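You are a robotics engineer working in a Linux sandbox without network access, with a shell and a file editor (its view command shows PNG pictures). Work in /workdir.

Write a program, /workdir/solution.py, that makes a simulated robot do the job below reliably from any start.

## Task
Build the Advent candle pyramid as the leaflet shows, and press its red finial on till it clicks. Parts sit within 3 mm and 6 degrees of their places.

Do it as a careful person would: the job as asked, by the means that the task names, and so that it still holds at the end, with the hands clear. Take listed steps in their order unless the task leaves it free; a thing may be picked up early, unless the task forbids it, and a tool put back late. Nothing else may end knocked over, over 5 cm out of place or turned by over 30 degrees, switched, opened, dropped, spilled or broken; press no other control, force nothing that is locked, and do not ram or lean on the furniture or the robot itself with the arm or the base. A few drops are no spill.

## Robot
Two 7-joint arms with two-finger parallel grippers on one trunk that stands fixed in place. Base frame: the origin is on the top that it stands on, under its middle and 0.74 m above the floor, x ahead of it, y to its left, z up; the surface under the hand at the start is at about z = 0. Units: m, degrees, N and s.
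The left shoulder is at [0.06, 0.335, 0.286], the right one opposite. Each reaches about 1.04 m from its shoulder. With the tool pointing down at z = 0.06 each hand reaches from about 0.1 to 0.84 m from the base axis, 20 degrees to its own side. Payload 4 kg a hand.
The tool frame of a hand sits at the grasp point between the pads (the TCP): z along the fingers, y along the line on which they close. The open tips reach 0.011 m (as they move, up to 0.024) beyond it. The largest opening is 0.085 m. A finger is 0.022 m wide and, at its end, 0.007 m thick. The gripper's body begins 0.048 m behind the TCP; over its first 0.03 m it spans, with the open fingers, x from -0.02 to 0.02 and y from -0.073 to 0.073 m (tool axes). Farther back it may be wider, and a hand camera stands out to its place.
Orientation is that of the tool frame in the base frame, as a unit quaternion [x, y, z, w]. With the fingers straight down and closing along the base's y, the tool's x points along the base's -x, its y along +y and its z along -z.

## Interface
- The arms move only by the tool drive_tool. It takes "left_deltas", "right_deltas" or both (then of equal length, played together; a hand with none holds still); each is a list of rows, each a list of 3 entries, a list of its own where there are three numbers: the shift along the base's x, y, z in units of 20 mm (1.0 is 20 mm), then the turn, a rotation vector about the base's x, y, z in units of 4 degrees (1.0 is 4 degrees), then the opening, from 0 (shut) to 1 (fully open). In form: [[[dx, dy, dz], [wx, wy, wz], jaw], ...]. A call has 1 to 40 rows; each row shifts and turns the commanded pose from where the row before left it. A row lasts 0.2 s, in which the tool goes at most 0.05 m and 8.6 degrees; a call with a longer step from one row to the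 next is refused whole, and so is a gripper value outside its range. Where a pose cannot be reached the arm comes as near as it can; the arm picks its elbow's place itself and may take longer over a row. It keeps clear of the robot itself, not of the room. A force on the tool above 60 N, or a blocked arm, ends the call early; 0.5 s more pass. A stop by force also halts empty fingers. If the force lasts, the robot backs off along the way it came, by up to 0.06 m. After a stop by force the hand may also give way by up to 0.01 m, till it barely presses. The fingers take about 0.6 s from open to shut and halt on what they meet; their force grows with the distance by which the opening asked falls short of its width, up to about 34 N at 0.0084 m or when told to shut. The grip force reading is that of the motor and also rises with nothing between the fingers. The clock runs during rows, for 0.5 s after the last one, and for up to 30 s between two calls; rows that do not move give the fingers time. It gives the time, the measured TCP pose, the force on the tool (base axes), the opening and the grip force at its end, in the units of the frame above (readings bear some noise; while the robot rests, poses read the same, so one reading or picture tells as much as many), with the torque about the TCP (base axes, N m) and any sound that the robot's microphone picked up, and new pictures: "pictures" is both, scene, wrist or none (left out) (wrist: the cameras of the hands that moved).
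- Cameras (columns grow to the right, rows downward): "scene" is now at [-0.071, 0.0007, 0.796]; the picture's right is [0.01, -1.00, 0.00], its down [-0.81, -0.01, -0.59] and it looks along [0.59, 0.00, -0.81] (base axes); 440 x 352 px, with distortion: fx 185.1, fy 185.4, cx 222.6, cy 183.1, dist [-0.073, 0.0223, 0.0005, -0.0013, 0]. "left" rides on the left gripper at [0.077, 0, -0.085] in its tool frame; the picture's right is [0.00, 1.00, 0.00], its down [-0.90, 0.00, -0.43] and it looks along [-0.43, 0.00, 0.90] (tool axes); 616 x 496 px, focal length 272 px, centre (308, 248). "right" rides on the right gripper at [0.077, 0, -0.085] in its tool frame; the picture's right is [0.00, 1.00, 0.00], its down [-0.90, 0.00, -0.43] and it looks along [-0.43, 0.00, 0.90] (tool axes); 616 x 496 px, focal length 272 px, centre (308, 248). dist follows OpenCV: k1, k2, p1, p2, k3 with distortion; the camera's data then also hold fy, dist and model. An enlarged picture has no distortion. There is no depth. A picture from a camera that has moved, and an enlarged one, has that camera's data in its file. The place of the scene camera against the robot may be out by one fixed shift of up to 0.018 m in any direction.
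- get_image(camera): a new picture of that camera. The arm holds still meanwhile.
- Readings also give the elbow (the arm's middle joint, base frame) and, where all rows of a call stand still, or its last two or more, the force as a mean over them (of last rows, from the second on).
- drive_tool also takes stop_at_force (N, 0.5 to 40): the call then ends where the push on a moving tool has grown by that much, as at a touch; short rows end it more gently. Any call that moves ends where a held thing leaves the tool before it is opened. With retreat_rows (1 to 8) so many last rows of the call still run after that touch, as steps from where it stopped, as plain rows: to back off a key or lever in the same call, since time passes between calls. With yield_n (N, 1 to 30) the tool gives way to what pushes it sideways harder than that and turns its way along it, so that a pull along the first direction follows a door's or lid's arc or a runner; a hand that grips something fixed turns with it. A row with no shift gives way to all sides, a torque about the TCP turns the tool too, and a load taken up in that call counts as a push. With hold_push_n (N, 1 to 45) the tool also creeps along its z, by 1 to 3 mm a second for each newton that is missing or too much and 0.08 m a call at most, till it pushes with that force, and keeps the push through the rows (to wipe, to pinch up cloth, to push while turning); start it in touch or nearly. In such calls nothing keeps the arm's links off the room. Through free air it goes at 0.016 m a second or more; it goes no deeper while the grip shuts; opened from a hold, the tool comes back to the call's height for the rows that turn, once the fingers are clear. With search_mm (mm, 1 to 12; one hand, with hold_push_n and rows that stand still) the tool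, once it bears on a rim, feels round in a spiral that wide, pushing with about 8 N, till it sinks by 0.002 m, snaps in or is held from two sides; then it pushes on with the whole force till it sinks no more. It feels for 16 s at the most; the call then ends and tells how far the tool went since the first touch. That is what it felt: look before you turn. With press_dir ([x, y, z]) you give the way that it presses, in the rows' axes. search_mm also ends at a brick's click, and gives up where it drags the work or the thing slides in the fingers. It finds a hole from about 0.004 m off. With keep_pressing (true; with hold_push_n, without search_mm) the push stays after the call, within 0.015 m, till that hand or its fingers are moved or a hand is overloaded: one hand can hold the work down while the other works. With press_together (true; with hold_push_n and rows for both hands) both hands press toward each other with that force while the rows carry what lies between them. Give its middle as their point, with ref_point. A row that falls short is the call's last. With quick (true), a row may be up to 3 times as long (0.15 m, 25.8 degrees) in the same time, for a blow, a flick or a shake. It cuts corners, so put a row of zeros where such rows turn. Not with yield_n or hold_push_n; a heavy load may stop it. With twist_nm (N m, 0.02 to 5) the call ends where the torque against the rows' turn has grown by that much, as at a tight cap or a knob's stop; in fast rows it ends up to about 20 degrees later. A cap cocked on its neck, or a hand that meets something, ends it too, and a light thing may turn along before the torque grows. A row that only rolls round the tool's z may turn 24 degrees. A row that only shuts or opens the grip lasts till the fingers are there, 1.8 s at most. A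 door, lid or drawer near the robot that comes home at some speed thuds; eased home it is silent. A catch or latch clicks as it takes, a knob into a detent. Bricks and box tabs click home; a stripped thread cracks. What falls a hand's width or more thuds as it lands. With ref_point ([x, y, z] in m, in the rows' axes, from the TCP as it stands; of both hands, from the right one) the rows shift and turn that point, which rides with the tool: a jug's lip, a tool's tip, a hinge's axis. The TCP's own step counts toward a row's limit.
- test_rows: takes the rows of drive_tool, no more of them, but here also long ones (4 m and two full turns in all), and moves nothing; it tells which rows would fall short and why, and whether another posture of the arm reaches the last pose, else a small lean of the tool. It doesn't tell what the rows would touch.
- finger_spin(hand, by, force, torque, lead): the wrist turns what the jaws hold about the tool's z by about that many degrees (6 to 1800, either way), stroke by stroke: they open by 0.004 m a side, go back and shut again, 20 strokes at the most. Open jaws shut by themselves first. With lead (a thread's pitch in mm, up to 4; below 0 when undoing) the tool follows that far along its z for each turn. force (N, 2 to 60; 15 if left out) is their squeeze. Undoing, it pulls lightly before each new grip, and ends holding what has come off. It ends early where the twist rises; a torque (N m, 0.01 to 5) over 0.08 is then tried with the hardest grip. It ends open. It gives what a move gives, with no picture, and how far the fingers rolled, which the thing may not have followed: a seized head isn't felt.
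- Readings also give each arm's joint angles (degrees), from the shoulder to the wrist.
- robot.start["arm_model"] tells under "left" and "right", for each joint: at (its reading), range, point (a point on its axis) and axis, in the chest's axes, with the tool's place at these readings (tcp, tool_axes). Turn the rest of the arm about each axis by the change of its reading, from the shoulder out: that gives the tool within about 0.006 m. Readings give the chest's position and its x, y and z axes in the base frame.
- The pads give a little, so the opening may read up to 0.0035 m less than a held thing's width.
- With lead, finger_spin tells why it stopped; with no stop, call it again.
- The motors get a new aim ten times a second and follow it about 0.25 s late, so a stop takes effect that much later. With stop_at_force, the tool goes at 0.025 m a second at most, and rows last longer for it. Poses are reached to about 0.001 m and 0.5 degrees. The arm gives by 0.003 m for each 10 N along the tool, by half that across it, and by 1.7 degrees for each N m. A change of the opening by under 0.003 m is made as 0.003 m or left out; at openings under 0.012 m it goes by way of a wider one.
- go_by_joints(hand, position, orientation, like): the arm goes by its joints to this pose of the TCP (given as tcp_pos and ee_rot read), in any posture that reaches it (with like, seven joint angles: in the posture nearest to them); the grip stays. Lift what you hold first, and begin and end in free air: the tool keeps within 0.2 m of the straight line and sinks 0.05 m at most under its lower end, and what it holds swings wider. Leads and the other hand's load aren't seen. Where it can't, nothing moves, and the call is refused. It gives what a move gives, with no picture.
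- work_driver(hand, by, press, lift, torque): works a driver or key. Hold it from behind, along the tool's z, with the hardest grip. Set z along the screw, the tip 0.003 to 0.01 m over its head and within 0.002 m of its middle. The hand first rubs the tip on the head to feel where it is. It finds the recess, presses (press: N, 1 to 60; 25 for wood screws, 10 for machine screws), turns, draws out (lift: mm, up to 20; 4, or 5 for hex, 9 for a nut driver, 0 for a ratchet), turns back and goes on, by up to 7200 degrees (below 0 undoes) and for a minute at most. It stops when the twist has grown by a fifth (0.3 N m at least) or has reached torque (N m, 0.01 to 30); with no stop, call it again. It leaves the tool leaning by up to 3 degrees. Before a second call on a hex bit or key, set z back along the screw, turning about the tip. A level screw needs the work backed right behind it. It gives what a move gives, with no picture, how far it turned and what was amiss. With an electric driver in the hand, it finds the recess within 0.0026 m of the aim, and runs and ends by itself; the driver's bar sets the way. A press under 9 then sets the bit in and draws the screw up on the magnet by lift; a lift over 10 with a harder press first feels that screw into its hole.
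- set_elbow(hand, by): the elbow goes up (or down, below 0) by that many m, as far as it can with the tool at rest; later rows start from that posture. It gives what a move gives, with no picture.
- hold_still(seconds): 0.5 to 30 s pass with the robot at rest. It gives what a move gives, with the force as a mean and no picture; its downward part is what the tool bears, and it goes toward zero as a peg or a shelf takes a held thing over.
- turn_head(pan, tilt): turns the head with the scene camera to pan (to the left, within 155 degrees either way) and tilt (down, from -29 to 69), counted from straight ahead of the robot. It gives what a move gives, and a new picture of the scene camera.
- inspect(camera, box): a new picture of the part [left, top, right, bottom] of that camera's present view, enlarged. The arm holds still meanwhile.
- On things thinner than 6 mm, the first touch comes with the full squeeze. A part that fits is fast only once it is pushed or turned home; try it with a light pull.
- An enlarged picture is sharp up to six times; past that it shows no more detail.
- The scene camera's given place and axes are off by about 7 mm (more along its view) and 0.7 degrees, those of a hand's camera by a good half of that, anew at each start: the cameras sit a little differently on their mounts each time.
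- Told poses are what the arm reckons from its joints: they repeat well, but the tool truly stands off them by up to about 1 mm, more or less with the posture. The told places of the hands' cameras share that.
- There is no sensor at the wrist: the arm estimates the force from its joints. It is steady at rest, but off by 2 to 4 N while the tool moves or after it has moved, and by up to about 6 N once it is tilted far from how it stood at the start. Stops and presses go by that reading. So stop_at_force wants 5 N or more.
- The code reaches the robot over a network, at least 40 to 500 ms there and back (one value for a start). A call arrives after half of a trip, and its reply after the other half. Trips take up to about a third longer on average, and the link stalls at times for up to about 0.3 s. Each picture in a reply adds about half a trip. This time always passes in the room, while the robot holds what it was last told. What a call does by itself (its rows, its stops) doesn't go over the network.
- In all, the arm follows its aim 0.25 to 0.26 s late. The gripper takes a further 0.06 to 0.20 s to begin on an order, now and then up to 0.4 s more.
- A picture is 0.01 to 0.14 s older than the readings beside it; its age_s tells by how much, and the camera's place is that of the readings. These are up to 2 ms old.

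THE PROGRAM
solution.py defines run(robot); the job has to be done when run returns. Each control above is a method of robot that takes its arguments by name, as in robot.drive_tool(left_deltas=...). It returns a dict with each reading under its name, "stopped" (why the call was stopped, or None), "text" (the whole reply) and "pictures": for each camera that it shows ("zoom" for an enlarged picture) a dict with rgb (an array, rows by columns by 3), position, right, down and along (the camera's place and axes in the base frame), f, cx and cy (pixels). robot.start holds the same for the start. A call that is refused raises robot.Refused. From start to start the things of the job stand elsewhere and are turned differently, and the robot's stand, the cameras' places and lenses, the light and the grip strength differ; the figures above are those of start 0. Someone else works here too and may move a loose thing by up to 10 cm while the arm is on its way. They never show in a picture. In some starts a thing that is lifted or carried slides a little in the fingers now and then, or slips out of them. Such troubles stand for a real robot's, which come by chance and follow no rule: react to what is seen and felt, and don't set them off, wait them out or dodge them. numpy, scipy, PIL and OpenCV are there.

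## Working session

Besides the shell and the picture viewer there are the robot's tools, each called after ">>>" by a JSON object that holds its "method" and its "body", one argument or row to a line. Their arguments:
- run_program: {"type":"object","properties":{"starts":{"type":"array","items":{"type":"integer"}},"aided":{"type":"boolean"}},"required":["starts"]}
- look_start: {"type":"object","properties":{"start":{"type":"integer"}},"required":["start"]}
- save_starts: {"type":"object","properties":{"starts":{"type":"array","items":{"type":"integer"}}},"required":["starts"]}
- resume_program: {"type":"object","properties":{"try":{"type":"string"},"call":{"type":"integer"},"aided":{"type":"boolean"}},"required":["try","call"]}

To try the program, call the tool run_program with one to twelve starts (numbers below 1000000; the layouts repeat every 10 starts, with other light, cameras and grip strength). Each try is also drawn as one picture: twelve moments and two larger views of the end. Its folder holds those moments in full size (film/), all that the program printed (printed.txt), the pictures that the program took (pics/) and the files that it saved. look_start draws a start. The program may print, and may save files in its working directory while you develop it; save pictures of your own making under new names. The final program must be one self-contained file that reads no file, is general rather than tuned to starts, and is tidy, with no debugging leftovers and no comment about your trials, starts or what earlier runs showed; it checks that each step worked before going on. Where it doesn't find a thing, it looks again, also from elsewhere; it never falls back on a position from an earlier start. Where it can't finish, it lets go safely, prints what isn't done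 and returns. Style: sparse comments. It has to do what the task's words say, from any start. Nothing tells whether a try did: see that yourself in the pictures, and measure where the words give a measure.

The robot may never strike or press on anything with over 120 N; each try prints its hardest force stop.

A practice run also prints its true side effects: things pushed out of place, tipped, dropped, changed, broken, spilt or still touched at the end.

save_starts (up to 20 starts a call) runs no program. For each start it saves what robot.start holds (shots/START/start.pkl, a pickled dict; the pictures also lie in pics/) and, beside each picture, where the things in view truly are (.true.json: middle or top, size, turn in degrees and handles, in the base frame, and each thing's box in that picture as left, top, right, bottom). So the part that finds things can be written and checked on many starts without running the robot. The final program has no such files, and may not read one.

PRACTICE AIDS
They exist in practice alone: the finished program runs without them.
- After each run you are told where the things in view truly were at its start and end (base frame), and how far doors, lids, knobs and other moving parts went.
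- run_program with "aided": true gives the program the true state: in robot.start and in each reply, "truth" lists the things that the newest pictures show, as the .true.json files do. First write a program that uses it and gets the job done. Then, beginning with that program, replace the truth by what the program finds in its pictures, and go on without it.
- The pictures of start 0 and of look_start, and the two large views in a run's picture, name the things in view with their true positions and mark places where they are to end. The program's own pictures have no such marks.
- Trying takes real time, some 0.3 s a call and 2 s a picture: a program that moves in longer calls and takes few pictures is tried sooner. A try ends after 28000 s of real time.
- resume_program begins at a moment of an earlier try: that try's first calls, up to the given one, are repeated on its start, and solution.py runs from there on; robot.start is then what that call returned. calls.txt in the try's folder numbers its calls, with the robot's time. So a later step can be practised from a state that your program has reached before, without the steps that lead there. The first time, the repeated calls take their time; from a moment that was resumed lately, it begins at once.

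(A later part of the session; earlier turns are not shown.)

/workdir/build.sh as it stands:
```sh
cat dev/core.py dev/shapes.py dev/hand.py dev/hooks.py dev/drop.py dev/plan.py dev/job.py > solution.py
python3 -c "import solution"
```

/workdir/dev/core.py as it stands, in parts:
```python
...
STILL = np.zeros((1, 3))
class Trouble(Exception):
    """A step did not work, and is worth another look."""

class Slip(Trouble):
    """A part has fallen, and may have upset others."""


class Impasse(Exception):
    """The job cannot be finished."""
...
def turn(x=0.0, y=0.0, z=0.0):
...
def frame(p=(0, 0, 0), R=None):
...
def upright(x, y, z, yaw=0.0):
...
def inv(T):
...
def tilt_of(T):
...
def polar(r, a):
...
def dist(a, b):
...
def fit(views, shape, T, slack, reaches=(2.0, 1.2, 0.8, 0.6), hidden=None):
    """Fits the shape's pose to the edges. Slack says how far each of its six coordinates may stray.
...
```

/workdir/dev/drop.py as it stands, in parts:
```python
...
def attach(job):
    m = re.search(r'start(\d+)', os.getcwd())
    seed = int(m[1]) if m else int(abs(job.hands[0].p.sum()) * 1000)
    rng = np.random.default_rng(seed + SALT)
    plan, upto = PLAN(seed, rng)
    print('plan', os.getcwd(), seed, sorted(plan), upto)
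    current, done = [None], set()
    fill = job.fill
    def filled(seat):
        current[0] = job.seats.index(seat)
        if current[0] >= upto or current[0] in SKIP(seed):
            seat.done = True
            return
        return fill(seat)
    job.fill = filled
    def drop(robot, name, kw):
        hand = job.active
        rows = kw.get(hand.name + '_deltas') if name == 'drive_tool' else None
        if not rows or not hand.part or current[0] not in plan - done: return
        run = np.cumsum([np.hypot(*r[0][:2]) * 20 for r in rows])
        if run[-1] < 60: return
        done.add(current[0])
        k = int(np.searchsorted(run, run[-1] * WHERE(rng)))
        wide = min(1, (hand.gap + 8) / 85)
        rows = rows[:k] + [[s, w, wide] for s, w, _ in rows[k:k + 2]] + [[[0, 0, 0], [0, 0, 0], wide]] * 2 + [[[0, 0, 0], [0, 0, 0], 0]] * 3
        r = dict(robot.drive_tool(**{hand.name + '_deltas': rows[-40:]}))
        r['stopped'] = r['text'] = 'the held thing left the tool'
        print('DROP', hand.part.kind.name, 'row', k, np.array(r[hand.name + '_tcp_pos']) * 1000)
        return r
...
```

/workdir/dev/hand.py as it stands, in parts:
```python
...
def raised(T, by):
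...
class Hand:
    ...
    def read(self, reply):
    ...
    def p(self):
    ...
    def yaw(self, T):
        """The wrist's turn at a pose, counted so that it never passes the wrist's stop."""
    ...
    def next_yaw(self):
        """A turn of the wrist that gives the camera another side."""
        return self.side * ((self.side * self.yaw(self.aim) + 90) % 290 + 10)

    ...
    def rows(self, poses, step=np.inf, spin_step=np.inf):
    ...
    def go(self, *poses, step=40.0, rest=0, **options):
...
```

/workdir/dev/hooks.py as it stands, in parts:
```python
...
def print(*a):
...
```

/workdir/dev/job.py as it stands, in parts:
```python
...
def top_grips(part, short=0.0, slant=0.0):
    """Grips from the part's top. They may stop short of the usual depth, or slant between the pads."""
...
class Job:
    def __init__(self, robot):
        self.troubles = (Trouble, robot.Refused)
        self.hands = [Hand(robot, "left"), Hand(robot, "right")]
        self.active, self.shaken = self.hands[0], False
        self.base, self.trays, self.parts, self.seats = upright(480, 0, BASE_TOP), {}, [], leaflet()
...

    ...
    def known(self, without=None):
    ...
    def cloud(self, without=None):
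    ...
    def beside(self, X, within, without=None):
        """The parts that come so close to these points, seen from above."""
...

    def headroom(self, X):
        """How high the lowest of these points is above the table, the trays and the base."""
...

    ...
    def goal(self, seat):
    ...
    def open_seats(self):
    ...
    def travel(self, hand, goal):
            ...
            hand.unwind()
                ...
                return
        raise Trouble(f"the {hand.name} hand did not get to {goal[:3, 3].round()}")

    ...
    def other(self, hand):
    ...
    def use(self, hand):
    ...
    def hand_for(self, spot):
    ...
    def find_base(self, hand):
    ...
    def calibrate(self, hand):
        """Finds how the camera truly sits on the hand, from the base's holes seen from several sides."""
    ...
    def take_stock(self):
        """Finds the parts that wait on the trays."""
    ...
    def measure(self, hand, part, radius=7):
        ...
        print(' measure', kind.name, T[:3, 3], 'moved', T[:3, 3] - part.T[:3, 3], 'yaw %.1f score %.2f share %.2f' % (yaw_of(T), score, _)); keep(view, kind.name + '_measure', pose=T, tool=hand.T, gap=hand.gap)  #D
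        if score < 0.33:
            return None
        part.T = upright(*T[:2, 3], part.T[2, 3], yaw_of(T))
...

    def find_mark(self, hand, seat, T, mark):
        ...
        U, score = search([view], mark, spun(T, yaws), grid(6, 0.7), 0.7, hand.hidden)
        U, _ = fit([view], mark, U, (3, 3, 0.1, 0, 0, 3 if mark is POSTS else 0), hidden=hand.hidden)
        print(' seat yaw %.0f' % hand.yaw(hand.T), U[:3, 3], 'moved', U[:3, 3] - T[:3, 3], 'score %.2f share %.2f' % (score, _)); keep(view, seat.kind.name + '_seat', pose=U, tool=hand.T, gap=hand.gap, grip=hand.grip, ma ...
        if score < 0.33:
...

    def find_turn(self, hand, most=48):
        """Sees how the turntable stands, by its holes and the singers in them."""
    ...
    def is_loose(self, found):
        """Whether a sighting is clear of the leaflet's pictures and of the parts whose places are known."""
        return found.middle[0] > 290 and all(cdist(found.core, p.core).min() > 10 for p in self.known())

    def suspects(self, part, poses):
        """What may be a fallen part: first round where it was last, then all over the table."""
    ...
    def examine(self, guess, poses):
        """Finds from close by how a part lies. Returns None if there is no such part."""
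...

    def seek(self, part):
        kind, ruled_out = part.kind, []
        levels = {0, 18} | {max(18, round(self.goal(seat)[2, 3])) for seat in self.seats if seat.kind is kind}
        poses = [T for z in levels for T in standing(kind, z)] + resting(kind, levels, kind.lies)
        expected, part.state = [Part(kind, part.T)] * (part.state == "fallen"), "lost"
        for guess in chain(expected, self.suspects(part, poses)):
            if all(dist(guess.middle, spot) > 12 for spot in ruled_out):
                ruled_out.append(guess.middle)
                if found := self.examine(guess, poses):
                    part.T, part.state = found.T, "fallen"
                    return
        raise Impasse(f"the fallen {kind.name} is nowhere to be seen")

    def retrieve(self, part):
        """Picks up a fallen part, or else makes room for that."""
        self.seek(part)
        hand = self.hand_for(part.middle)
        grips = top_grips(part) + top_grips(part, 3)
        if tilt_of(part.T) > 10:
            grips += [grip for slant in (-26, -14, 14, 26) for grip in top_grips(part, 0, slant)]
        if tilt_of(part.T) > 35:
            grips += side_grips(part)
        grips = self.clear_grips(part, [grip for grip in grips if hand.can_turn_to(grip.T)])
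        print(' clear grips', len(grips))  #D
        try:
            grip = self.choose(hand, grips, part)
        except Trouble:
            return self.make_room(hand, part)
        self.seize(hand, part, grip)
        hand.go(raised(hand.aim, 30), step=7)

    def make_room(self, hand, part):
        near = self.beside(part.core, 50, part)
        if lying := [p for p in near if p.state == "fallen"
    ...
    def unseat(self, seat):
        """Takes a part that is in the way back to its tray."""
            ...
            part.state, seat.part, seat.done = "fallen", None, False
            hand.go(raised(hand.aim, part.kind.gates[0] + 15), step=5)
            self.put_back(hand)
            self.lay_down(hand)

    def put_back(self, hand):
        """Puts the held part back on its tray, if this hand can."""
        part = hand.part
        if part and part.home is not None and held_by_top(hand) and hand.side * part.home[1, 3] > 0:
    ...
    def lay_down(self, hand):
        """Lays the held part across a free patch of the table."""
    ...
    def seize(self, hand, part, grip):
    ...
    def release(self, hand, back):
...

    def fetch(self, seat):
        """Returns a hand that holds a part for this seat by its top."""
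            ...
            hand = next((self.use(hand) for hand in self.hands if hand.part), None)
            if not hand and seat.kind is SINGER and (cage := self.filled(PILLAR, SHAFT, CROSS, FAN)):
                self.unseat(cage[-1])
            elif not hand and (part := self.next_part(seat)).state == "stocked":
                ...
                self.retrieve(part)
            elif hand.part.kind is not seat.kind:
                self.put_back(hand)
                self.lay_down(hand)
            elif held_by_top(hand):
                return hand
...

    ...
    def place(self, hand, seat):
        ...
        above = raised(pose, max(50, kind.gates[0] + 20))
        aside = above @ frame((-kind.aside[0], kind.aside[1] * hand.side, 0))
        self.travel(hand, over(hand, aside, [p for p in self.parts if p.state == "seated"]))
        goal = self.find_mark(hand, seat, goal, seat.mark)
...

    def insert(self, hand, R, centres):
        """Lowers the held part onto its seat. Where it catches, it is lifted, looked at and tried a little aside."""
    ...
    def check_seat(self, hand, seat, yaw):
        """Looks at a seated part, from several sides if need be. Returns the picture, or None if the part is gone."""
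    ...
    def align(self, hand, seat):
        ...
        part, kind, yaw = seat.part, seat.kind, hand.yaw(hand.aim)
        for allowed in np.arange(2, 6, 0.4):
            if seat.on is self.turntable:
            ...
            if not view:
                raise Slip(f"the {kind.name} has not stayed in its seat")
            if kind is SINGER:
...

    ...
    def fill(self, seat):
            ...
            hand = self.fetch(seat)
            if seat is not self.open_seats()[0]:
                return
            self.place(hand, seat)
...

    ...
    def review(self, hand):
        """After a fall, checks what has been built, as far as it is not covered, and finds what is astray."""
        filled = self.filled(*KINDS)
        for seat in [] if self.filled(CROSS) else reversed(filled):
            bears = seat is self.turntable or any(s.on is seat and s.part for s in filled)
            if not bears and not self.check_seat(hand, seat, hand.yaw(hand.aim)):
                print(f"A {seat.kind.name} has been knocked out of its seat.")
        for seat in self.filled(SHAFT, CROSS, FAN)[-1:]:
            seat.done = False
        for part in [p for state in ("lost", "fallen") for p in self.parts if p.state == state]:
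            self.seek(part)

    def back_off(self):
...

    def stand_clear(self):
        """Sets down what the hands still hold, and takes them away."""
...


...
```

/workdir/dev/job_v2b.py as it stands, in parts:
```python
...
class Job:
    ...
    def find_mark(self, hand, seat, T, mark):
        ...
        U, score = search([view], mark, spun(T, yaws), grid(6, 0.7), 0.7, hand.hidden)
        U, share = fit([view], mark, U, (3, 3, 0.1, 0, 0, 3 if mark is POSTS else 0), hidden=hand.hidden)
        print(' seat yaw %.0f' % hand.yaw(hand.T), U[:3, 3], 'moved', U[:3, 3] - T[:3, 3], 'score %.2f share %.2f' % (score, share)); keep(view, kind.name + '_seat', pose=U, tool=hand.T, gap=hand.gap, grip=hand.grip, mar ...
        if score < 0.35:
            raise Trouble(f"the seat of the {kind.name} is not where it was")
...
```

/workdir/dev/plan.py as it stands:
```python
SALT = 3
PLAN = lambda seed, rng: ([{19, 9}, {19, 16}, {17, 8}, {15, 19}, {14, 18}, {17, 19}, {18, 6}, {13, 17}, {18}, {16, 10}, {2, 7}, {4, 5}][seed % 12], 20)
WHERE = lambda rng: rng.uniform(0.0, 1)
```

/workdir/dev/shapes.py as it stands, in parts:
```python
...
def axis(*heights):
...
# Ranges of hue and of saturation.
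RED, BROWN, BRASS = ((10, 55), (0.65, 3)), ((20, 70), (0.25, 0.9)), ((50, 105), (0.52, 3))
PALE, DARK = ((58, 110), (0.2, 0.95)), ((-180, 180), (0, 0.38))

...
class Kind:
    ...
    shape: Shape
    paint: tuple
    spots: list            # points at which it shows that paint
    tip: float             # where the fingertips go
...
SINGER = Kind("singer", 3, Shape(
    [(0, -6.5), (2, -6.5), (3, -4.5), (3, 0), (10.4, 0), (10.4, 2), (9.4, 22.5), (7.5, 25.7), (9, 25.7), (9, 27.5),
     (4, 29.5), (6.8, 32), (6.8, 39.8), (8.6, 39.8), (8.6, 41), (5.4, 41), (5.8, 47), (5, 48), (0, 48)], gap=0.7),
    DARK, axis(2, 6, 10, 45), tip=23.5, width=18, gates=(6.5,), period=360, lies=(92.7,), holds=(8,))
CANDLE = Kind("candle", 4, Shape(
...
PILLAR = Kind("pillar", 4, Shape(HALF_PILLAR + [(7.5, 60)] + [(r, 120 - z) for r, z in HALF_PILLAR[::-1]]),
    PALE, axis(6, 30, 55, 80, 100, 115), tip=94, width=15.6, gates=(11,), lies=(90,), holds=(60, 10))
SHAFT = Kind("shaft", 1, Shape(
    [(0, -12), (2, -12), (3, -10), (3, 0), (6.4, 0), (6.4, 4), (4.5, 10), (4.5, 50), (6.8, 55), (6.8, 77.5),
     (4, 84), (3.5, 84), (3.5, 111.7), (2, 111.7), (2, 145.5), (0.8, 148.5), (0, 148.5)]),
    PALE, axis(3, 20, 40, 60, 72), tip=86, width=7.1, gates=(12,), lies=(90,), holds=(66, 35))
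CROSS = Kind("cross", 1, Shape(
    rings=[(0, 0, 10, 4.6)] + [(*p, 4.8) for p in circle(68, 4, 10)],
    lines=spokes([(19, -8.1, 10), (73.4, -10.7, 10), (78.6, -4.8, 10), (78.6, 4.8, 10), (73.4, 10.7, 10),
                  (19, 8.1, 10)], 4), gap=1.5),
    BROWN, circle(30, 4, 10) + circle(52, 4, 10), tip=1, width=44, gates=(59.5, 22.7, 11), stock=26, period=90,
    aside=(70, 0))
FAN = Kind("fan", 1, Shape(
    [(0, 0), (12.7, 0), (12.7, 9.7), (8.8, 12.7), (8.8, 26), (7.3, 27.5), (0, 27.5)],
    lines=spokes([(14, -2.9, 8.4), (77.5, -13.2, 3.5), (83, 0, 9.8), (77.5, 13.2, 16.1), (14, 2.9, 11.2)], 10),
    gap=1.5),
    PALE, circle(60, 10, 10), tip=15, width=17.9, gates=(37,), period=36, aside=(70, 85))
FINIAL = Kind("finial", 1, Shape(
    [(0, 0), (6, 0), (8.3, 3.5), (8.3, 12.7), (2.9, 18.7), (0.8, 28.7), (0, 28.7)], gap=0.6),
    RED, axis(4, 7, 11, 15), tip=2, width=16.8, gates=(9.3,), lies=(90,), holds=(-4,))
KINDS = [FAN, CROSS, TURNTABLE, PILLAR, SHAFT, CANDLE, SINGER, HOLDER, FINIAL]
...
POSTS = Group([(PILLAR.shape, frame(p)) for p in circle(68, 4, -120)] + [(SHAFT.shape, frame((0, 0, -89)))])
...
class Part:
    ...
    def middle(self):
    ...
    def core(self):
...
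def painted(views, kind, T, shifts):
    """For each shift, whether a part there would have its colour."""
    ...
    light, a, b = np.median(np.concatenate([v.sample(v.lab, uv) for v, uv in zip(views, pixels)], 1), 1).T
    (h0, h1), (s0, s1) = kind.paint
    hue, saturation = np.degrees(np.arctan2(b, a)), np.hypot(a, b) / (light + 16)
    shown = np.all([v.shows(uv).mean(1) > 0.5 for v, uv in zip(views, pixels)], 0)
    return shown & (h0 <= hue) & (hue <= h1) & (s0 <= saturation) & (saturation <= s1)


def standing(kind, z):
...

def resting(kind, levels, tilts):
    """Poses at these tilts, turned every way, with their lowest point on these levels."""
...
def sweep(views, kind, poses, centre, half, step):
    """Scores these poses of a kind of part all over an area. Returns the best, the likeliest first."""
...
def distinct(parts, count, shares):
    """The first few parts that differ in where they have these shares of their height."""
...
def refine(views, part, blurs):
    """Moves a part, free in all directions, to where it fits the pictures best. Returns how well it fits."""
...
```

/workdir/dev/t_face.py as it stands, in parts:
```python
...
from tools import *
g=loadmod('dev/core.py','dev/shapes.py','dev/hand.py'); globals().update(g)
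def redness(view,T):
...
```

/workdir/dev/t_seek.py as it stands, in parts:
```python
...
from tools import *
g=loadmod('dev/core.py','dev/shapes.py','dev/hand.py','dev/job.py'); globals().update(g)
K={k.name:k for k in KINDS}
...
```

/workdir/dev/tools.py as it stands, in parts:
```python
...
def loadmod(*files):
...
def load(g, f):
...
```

View /workdir/v/sv.png

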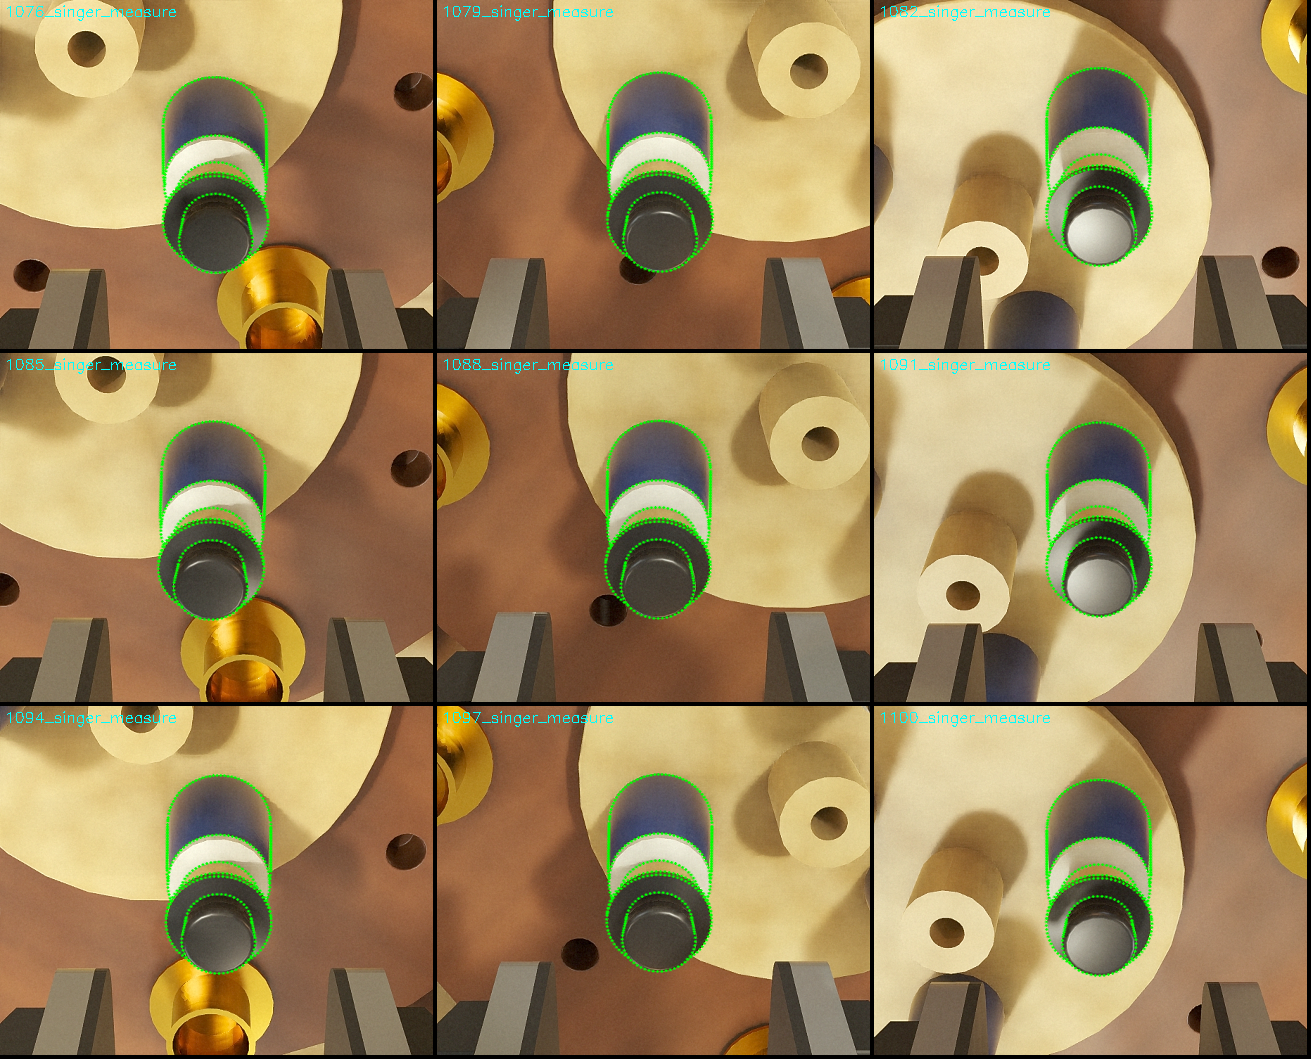

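```bash
cd /workdir && cp dev/job.py dev/job_v3e.py && python3 - <<'EOF'
import re
def sub(path, pairs):
    s=open(path).read()
    for a,b in pairs:
        assert s.count(a)==1,(path,s.count(a),a)
        s=s.replace(a,b)
    open(path,'w').write(s)

sub('dev/core.py',[('''class Slip(Trouble):
    """A part has fallen, and may have upset others."""


''','')])
sub('dev/hand.py',[('raise Slip(','raise Trouble('),
('''        return self.side * ((self.side * self.yaw(self.aim) + 90) % 290 + 10)''',
 '''        return self.side * (90 * round((self.side * self.yaw(self.aim) + 60) / 90) % 360 + 30)''')])
sub('dev/shapes.py',[
('''RED, BROWN, BRASS = ((10, 55), (0.65, 3)), ((20, 70), (0.25, 0.9)), ((50, 105), (0.52, 3))
PALE, DARK = ((58, 110), (0.2, 0.95)), ((-180, 180), (0, 0.38))''',
'''RED, BROWN, BRASS = [(10, 55, 0.65, 3)], [(20, 70, 0.25, 0.9)], [(50, 105, 0.52, 3)]
PALE, GREY, BLUE = [(58, 110, 0.2, 0.95)], [(-180, 180, 0, 0.38)], [(-110, -30, 0, 3)]'''),
('    paint: tuple\n','    paint: list\n'),
('    DARK, axis(2','    GREY + BLUE, axis(2'),
('''    (h0, h1), (s0, s1) = kind.paint
''',''),
('''    return shown & (h0 <= hue) & (hue <= h1) & (s0 <= saturation) & (saturation <= s1)
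''','''    return shown & np.any([(h0 <= hue) & (hue <= h1) & (s0 <= saturation) & (saturation <= s1)
                           for h0, h1, s0, s1 in kind.paint], 0)
'''),
('''def resting(kind''','''def leaning(z):
    return [frame((0, 0, z), turn(*polar(lean, a))) for lean in (4, 8, 13) for a in range(0, 360, 30)]


def resting(kind'''),
])
sub('dev/job.py',[
('''        U, _ = fit([view], mark, U, (3, 3, 0.1, 0, 0, 3 if mark is POSTS else 0), hidden=hand.hidden)
''','''        U, share = fit([view], mark, U, (3, 3, 0.1, 0, 0, 3 if mark is POSTS else 0), hidden=hand.hidden)
        _ = share  #D
'''),
('''        if score < 0.33:
            raise Trouble(f"the seat of''','''        if score < 0.33 or share < 0.3:
            raise Trouble(f"the seat of'''),
('''        return found.middle[0] > 290 and all(cdist(found.core, p.core).min() > 10 for p in self.known())
''','''        return found.middle[0] > 290 and np.mean(cdist(found.cloud[::3], self.cloud()).min(1, initial=9) < 6) < 0.5
'''),
('''    def seek(self, part):
        kind, ruled_out = part.kind, []
        levels = {0, 18} | {max(18, round(self.goal(seat)[2, 3])) for seat in self.seats if seat.kind is kind}
        poses = [T for z in levels for T in standing(kind, z)] + resting(kind, levels, kind.lies)
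        expected, part.state = [Part(kind, part.T)] * (part.state == "fallen"), "lost"
        for guess in chain(expected, self.suspects(part, poses)):
            if all(dist(guess.middle, spot) > 12 for spot in ruled_out):
                ruled_out.append(guess.middle)
                if found := self.examine(guess, poses):
                    part.T, part.state = found.T, "fallen"
                    return
        raise Impasse(f"the fallen {kind.name} is nowhere to be seen")

    def retrieve(self, part):
        """Picks up a fallen part, or else makes room for that."""
        self.seek(part)
        hand = self.hand_for(part.middle)
''','''    def seek(self, part):
        """Finds how a fallen or lost part lies. Returns whether it was found."""
        kind, state, ruled_out = part.kind, part.state, []
        seat = max(round(self.goal(seat)[2, 3]) for seat in self.seats if seat.kind is kind)
        levels = {0, 18, seat} | ({150, 172} if kind is FINIAL else set())
        poses = [T for z in levels for T in standing(kind, z)] + resting(kind, levels, kind.lies)
        if kind.height > 60:
            poses += leaning(seat) + leaning(kind.stock)
        expected, part.state = [Part(kind, part.T)] * (state == "fallen"), "lost"
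        for guess in chain(expected, self.suspects(part, poses)):
            if all(dist(guess.middle, spot) > 12 for spot in ruled_out):
                ruled_out.append(guess.middle)
                if found := self.examine(guess, poses):
                    part.T, part.state = found.T, "fallen"
                    return True
        part.state = state
        return False

    def litter(self):
        """The fallen parts that lie over the base."""
        return [p for p in self.beside(self.base[None, :3, 3], 90) if p.state == "fallen" and p not in self.unseen]

    def retrieve(self, part):
        """Picks up a fallen part, or else makes room for that."""
        if not self.seek(part):
            if not self.litter():
                raise Impasse(f"the fallen {part.kind.name} is nowhere to be seen")
            return self.retrieve(max(self.litter(), key=lambda p: p.middle[2]))
        if any(s.part in self.beside(part.cloud, 8) and s.part.T[2, 3] > part.middle[2]
               for s in self.filled(CROSS, FAN)):
            return self.unseat(self.filled(CROSS, FAN)[-1])
        hand = self.hand_for(part.middle)
'''),
('''        self.seize(hand, part, grip)
        hand.go(raised(hand.aim, 30), step=7)
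''','''        self.seize(hand, part, grip)
        self.shaken |= bool(self.beside(part.cloud, 10))
        hand.go(raised(hand.aim, 30), step=7)
'''),
('''            if not hand and seat.kind is SINGER and (cage := self.filled(PILLAR, SHAFT, CROSS, FAN)):
''','''            if not hand and (cage := self.cage(seat)):
'''),
('''    def fetch(self, seat):''','''    def cage(self, seat):
        """The later seats that have to be emptied for the hand to get at this one."""
        bars = self.filled(CROSS, FAN, *((PILLAR, SHAFT) if seat.kind is SINGER else ()))
        return [s for s in self.seats[self.seats.index(seat):] if s in bars]

    def fetch(self, seat):'''),
('''        aside = above @ frame((-kind.aside[0], kind.aside[1] * hand.side, 0))
''','''        behind = min(0, (inv(above) @ goal)[0, 3])
        aside = above @ frame((behind - kind.aside[0], kind.aside[1] * hand.side, 0))
'''),
('raise Slip(','raise Trouble('),
('for allowed in np.arange(2, 6, 0.4):','for allowed in np.arange(2, 6, 0.25):'),
('''            if seat is not self.open_seats()[0]:
''','''            if self.shaken or seat is not self.open_seats()[0]:
'''),
('''        """After a fall, checks what has been built, as far as it is not covered, and finds what is astray."""
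        filled = self.filled(*KINDS)
        for seat in [] if self.filled(CROSS) else reversed(filled):
            bears = seat is self.turntable or any(s.on is seat and s.part for s in filled)
            if not bears and not self.check_seat(hand, seat, hand.yaw(hand.aim)):
                print(f"A {seat.kind.name} has been knocked out of its seat.")
        for seat in self.filled(SHAFT, CROSS, FAN)[-1:]:
            seat.done = False
        for part in [p for state in ("lost", "fallen") for p in self.parts if p.state == state]:
            self.seek(part)
''','''        XX
'''),
])
EOF
grep -n "def review" -A3 dev/job.py; grep -n "\.core\|def core" dev/*.py | grep -v "job_v\|clean_v\|t_"
```

```text
758:    def review(self, hand):
759-        XX
760-
761-    def back_off(self):
dev/job.py:427:        near = self.beside(part.core, 50, part)
dev/job.py:467:            gain = np.minimum(self.room(part, part.core + 10 * way), 40).mean()
dev/shapes.py:129:    def core(self):
```

```bash
cd /workdir && python3 - <<'EOF'
def sub(path, pairs):
    s=open(path).read()
    for a,b in pairs:
        assert s.count(a)==1,(path,s.count(a),a)
        s=s.replace(a,b)
    open(path,'w').write(s)
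s=open('dev/job.py').read()
a=s.index('    def seek(self, part):'); b=s.index('        hand = self.hand_for(part.middle)\n        grips = top_grips(part) + top')
s=s[:a]+'''    def seek(self, part):
        kind, ruled_out = part.kind, []
        own = max(round(self.goal(seat)[2, 3]) for seat in self.seats if seat.kind is kind)
        levels = {0, 18, own} | ({150, 172} if kind is FINIAL else set())
        poses = [T for z in levels for T in standing(kind, z)] + resting(kind, levels, kind.lies)
        if kind.height > 60:
            poses += leaning(own) + leaning(kind.stock)
        expected, part.state = [Part(kind, part.T)] * (part.state == "fallen"), "lost"
        for guess in chain(expected, self.suspects(part, poses)):
            if all(dist(guess.middle, spot) > 12 for spot in ruled_out):
                ruled_out.append(guess.middle)
                if found := self.examine(guess, poses):
                    part.T, part.state = found.T, "fallen"
                    return
        raise Impasse(f"the fallen {kind.name} is nowhere to be seen")

    def retrieve(self, part):
        """Picks up a fallen part, or else makes room for that."""
        self.seek(part)
        roof, near = self.filled(CROSS, FAN), self.beside(part.cloud, 8, part)
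        if any(s.part in near and s.part.T[2, 3] > part.middle[2] for s in roof):
            return self.unseat(roof[-1])
        covers = self.covers(part)
'''+s[b:]
a=s.index('    def review(self, hand):'); b=s.index('    def stand_clear(self):')
s=s[:a]+'''    def review(self):
        """Finds what has been lost, checks what has been built, and finds what has been knocked out of it."""
        for part in [p for p in self.parts if p.state == "lost"]:
            self.seek(part)
        if any(map(self.covers, self.parts)):
            return
        filled, hand, knocked = self.filled(*KINDS), self.active, []
        for seat in [] if self.filled(FAN) else reversed(filled):
            part, bears = seat.part, seat is self.turntable or any(s.on is seat and s.part for s in filled)
            if not bears and not self.check_seat(hand, seat, hand.yaw(hand.aim)):
                print(f"A {part.kind.name} has been knocked out of its seat.")
                knocked.append(part)
        for seat in self.filled(SHAFT, CROSS, FAN)[-1:]:
            seat.done = False
        for part in knocked:
            self.seek(part)

    def back_off(self):
        hand = self.active
        if hand.part and hand.part.state != "seated":
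            hand.go(raised(hand.aim, 40), step=10)
        else:
            self.release(hand, 60)

    def look_again(self):
        """After a trouble, frees the hands and sees how things now stand."""
        self.back_off()
        if not self.parts:
            return
        hand = self.use(self.other(self.active) if self.active.part else self.active)
        self.find_base(hand)
        if self.turntable.part and not self.filled(CROSS):
            self.find_turn(hand, 180)
        self.set_aside(self.other(hand))
        self.review()
        if all(p.state in ("stocked", "seated") for p in self.parts):
            self.take_stock()

    def advance(self):
        for hand in self.hands:
            if not hand.calibrated:
                self.calibrate(hand)
        if not self.parts:
            self.take_stock()
        while seats := self.open_seats():
            self.fill(seats[0])

    def build(self):
        for attempt in range(20):
            try:
                if attempt:
                    self.look_again()
                return self.advance()
            except self.troubles as trouble:
                print("Trouble:", trouble)
        raise Impasse("there were too many troubles")

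'''+s[b:]
open('dev/job.py','w').write(s)
sub('dev/job.py',[
('''        self.shaken |= bool(self.beside(part.cloud, 10))
        hand.go(raised(hand.aim, 30), step=7)
''','''        hand.go(raised(hand.aim, 30), step=7)
        if covers:
            raise Trouble(f"the {part.kind.name} lay on the pyramid, and may have upset it")
'''),
('if self.shaken or seat is not','if seat is not'),
('self.active, self.shaken = self.hands[0], False','self.active = self.hands[0]'),
('''    def headroom(self, X):''','''    def covers(self, part):
        """Whether this is a large part that has fallen onto the pyramid."""
        return part.kind.wide and part.state == "fallen" and part in self.beside(self.base[None, :3, 3], 70)

    def headroom(self, X):'''),
('''            hand.go(raised(hand.aim, part.kind.gates[0] + 15), step=5)
            self.put_back(hand)
            self.lay_down(hand)
''','''            hand.go(raised(hand.aim, part.kind.gates[0] + 15), step=5)
            self.set_aside(hand)

    def set_aside(self, hand):
        self.put_back(hand)
        self.lay_down(hand)
'''),
('''            elif hand.part.kind is not seat.kind:
                self.put_back(hand)
                self.lay_down(hand)
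''','''            elif hand.part.kind is not seat.kind:
                self.set_aside(hand)
'''),
])
EOF
grep -n "shaken\|Slip\|litter" dev/job.py dev/hand.py dev/core.py; cat dev/story.py; sed -n '/def retrieve/,/def make_room/p' dev/job.py
```

```text
import sys, glob, re
# one compact line per recovery
for d in sorted(glob.glob('/workdir/runs/%03d_start%s'%(int(sys.argv[1]), sys.argv[2] if len(sys.argv)>2 else '*'))):
    print('==',d.split('/')[-1]); cur=[]; on=False
    def flush():
        global cur
        if cur: print(' '.join(cur)[:int(sys.argv[3]) if len(sys.argv)>3 else 420])
        cur=[]
    for l in open(d+'/log.txt'):
        l=re.sub(r'\s+',' ',l.strip()); l=re.sub(r'(\d\d)\.\d*',r'\1',l).replace('[ ','[').replace(' ]',']')
        if l.startswith('DROP'): flush(); cur=[re.sub(r'row \d+ ','',l)]; on=True; continue
        if l.startswith(('Not done','A ')): flush(); print(l[:200]); continue
        if l.startswith('Trouble'):
            on=True
            if cur and cur[0].startswith('DROP') and len(cur)==1: continue
            cur.append('!'+l[9:70]); flush(); continue
        if l.startswith(('SLID','SWUNG')) and not on: print(l); continue
        if not on: continue
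        if re.match(r'\w+ call',l): cur.append('@'+l.split()[0][:3]+l.split()[-1])
        elif l.startswith('examine'):
            m=re.search(r'(\[.*?\]) tilt (\S+).*low (\S+) \[(.*)\]',l); v=[float(x) for x in m[4].split()]; s=max(a*b for a,b in zip(v[::2],v[1::2]))
            cur.append('X%.2f'%s if s<0.15 else 'ex%s t%s low%s %.2f'%(m[1],m[2],m[3],s))
        elif l.startswith('seek'): cur.append('S')
        elif l.startswith('clear grips'): cur.append('grips%s'%l.split()[2])
        elif l.startswith('closed'): cur.append('closed(%s,%s)'%(l.split()[4],l.split()[6]))
        elif l.startswith('insert'): cur.append('i')
        elif l.startswith(('SLID','SWUNG')): cur.append(l)
        elif l.startswith('drag'): cur.append('drag')
        elif l.startswith('unseat'): cur.append('UN-'+l.split()[1][:3])
        elif l.startswith('lay down'): cur.append('lay')
        elif l.startswith('lead back'): cur.append('lead'+l.split()[2])
        elif l.startswith('found'): cur.append('stock'+l.split()[1])
        elif l.startswith('offered'): cur.append('offer'+re.search(r'score (\S+)',l)[1])
        elif l.startswith('test') and 'short' in l: cur.append('t-')
        elif l.startswith('check'): cur.append('OK'); flush(); on=False
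        elif l.startswith('[') and 'left the tool' not in l and 'as was asked' not in l and 'test_rows' not in l and 'go_by' not in l: cur.append(l[:80])
    flush()
    def retrieve(self, part):
        """Picks up a fallen part, or else makes room for that."""
        self.seek(part)
        roof, near = self.filled(CROSS, FAN), self.beside(part.cloud, 8, part)
        if any(s.part in near and s.part.T[2, 3] > part.middle[2] for s in roof):
            return self.unseat(roof[-1])
        covers = self.covers(part)
        hand = self.hand_for(part.middle)
        grips = top_grips(part) + top_grips(part, 3)
        if tilt_of(part.T) > 10:
            grips += [grip for slant in (-26, -14, 14, 26) for grip in top_grips(part, 0, slant)]
        if tilt_of(part.T) > 35:
            grips += side_grips(part)
        grips = self.clear_grips(part, [grip for grip in grips if hand.can_turn_to(grip.T)])
        print(' clear grips', len(grips))  #D
        try:
            grip = self.choose(hand, grips, part)
        except Trouble:
            return self.make_room(hand, part)
        self.seize(hand, part, grip)
        hand.go(raised(hand.aim, 30), step=7)
        if covers:
            raise Trouble(f"the {part.kind.name} lay on the pyramid, and may have upset it")

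    def make_room(self, hand, part):
```

```bash
cd /workdir && python3 - <<'EOF'
s=open('dev/job.py').read()
a='''        covers = self.covers(part)
        hand = self.hand_for(part.middle)
'''
b='''        covers = self.covers(part)
        hand = self.hand_for(part.middle + (0 if part.home is None else part.home[:3, 3] / 3))
'''
assert a in s; open('dev/job.py','w').write(s.replace(a,b))
s=open('dev/drop.py').read()
a=s.index("        if not rows or not hand.part"); b=s.index("        wide = min(")
s=s[:a]+'''        if not rows or not hand.part or current[0] not in set(plan) - done: return
        phase = plan[current[0]]
        run = np.cumsum([np.hypot(*r[0][:2]) * 20 for r in rows]); rise = sum(r[0][2] for r in rows) * 20
        feel = 'stop_at_force' in kw
        if phase in 'TH' and run[-1] < 60: return
        if phase == 'L' and not (rise > 10 and run[-1] < 5): return
        if phase == 'G' and (feel or rise > -6 or run[-1] > 60 or 'check_grip' not in last): return
        if phase == 'D' and not feel: return
        done.add(current[0])
        k = {'T': int(np.searchsorted(run, run[-1] * WHERE(rng))), 'H': len(rows), 'L': len(rows),
             'G': rng.integers(0, len(rows) + 1), 'D': rng.integers(0, max(1, min(len(rows) // 2, 8)))}[phase]
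        if phase != 'T': rows = rows[:k] + [[[0, 0, 0], [0, 0, 0], 0]] * 2
'''+s[b:]
s=s.replace("print('DROP', hand.part.kind.name, 'row', k,","print('DROP', hand.part.kind.name, phase, 'row', k,")
s=s.replace("    def drop(robot","    last, check = [], job.check_grip\n    job.check_grip = lambda hand: (last.append('check_grip'), check(hand))\n    def drop(robot")
s=s.replace("        current[0] = job.seats.index(seat)\n","        current[0] = job.seats.index(seat); last.clear()\n")
s=s.replace("sorted(plan)","plan")
open('dev/drop.py','w').write(s)
open('dev/plan.py','w').write('''SALT = 4
PLANS = """1D 17D 19D|6D 17G 18D|9D 16D 19G|13D 18G 19H|4D 14G 17H|2G 16G 18H|7G 10G 17D|12L 16L 17L 18L 19L|0L 4L 5L 8L 18D|15D 18G 19D|16H 17G 19G|6H 11H 14H""".split('|')
PLAN = lambda seed, rng: ({int(x[:-1]): x[-1] for x in PLANS[seed % 12].split()}, 20)
WHERE = lambda rng: rng.uniform(0.0, 1)
''')
EOF
sh build.sh; cat > dev/t_ex2.py <<'EOF'
import sys, glob, os, time; sys.path.insert(0,'/workdir/dev')
from tools import *
g=loadmod('dev/core.py','dev/shapes.py','dev/hand.py'); exec(''.join(l for l in open('dev/job.py') if not l.endswith('#D\n')),g); globals().update(g)
K={k.name:k for k in KINDS}
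def job_for(f,drop=None):
    job=Job.__new__(Job); job.hands=[]; job.parts=[Part(K[n],T) for n,T in pickle.load(open('runs/'+f,'rb'))['known']]
    return job
def poses_for(kind,own):
    levels={0,18,own}
    poses=[T for z in levels for T in standing(kind,z)]+resting(kind,levels,kind.lies)
    return poses+(leaning(own)+leaning(kind.stock) if kind.height>60 else [])
def share(job,p): return np.mean(cdist(p.cloud[::3],job.cloud()).min(1,initial=9)<6)
def ex(seekf,stem,own,guess=None):
    job=job_for(seekf); views=[load(g,'runs/'+stem+'%d'%k) for k in range(3)]; kind=K[stem.split('_')[2]]
    guess=Part(kind,views[0].extra['pose'] if guess is None else guess)
    rivals=[guess]+distinct((p for _,p in sweep(views,kind,poses_for(kind,own),guess.middle[:2],(0,0),2)),4,[0,1])
    print(stem,' | '.join('%.2f %s t%.0f sh%.2f %s'%(refine(views,p,(3,2,1)),p.middle.round(),tilt_of(p.T),share(job,p),painted(views,kind,p.T,STILL)[0]) for p in rivals))
def sk(f1,f2,centre,own):
    job=job_for(f1); views=[load(g,'runs/'+f) for f in (f1,f2)]; kind=K[f1.split('_')[2]]
    t=time.time(); S=sweep(views,kind,poses_for(kind,own),centre,(150,150),3); t1=time.time()
    D=distinct(filter(job.is_loose,(p for s,p in S if s>0.2)),16,[0.5]); t2=time.time()
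    R=sorted([(refine(views,p,[1.5]),p) for p in D],key=lambda r:-r[0])
    print(f1,'%.0f+%.0fs'%(t1-t,t2-t1),' | '.join('%.2f %s t%.0f sh%.2f'%(r,p.middle.round(),tilt_of(p.T),share(job,p)) for r,p in R[:7]))
if __name__=='__main__':
    ex('031_start603/513_pillar_seek.pkl','031_start603/511_pillar_examine',20,upright(586,-46,20))
    sk('031_start604/647_cross_seek.pkl','031_start604/649_cross_seek.pkl',(507,-35),140)
    sk('031_start606/210_singer_seek.pkl','031_start606/212_singer_seek.pkl',(544,-73),31)
    ex('031_start606/210_singer_seek.pkl','031_start606/218_singer_examine',31)
    ex('031_start606/238_singer_seek.pkl','031_start606/258_singer_examine',31)
    f=sorted(glob.glob('runs/031_start609/*shaft_seek.pkl'))[0][5:]
    ex(f,'031_start609/525_shaft_examine',51)
    f=sorted(glob.glob('runs/031_start605/*finial_seek.pkl'))[0][5:]
    ex(f,'031_start605/652_finial_examine',190)
    ex(f,'031_start605/664_finial_examine',190)
    sk('031_start603/513_pillar_seek.pkl','031_start603/515_pillar_seek.pkl',(560,-46),20)
EOF
python3 dev/t_ex2.py
```

```text
031_start603/511_pillar_examine 0.24 [592. -38.  86.] t8 sh0.06 True | 0.24 [592. -38.  86.] t8 sh0.06 True | 0.06 [565. -77.  29.] t101 sh0.50 True | 0.07 [567. -75.  32.] t89 sh0.70 True | 0.07 [572. -56.  27.] t99 sh0.60 True
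031_start604/647_cross_seek.pkl 5+0s 0.41 [501. -31. 140.] t16 sh0.07
031_start606/210_singer_seek.pkl 18+0s 0.35 [ 492. -101.   31.] t89 sh0.00 | 0.33 [ 492. -101.   31.] t89 sh0.00 | 0.15 [497. -98.  21.] t8 sh0.00 | 0.11 [586.   4.  24.] t87 sh0.74 | 0.10 [ 473. -112.   29.] t91 sh0.00 | 0.10 [ 486. -115.   42.] t115 sh0.00 | 0.10 [ 478. -113.   22.] t116 sh0.14
031_start606/218_singer_examine 0.32 [ 492. -101.   30.] t92 sh0.00 True | 0.31 [ 492. -101.   30.] t92 sh0.00 True | 0.05 [ 472. -113.   32.] t82 sh0.00 True | 0.05 [ 472. -113.   32.] t82 sh0.00 True | 0.31 [ 492. -101.   30.] t92 sh0.00 True
031_start606/258_singer_examine 0.46 [566. -39.  56.] t0 sh1.00 True | 0.45 [566. -39.  56.] t0 sh1.00 True | 0.07 [563. -42.  11.] t13 sh0.39 True | 0.03 [565. -45.  34.] t112 sh0.81 True | 0.02 [573. -42.  46.] t93 sh0.36 True
031_start609/525_shaft_examine 0.41 [469. -95.  32.] t71 sh0.10 True | 0.40 [469. -95.  32.] t71 sh0.10 True | 0.07 [ 467. -106.   23.] t97 sh0.35 True | 0.09 [464. -92.   2.] t95 sh0.00 True | 0.06 [462. -96. -12.] t80 sh0.00 True
031_start605/652_finial_examine 0.21 [453. -86.  43.] t13 sh1.00 True | 0.21 [453. -86.  43.] t13 sh1.00 True | 0.05 [452. -86.  24.] t88 sh1.00 False | 0.07 [458. -79.  23.] t94 sh0.96 True | 0.08 [462. -90.  23.] t94 sh0.96 True
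031_start605/664_finial_examine 0.19 [ 561. -123.   44.] t11 sh1.00 True | 0.19 [ 562. -123.   44.] t14 sh1.00 True | 0.07 [ 564. -123.   27.] t90 sh1.00 True | 0.10 [ 560. -115.   38.] t89 sh0.96 True | 0.09 [ 556. -121.   45.] t61 sh0.96 True
031_start603/513_pillar_seek.pkl 66+0s 0.42 [593. -38.  87.] t8 sh0.07 | 0.24 [ 557. -104.   11.] t85 sh0.06 | 0.17 [564. -98.  64.] t19 sh0.16 | 0.17 [569. -88.  92.] t15 sh0.25 | 0.15 [ 539. -207.   15.] t95 sh0.00 | 0.15 [564. -81.  21.] t86 sh0.44 | 0.15 [ 637. -116.   70.] t6 sh0.00
```

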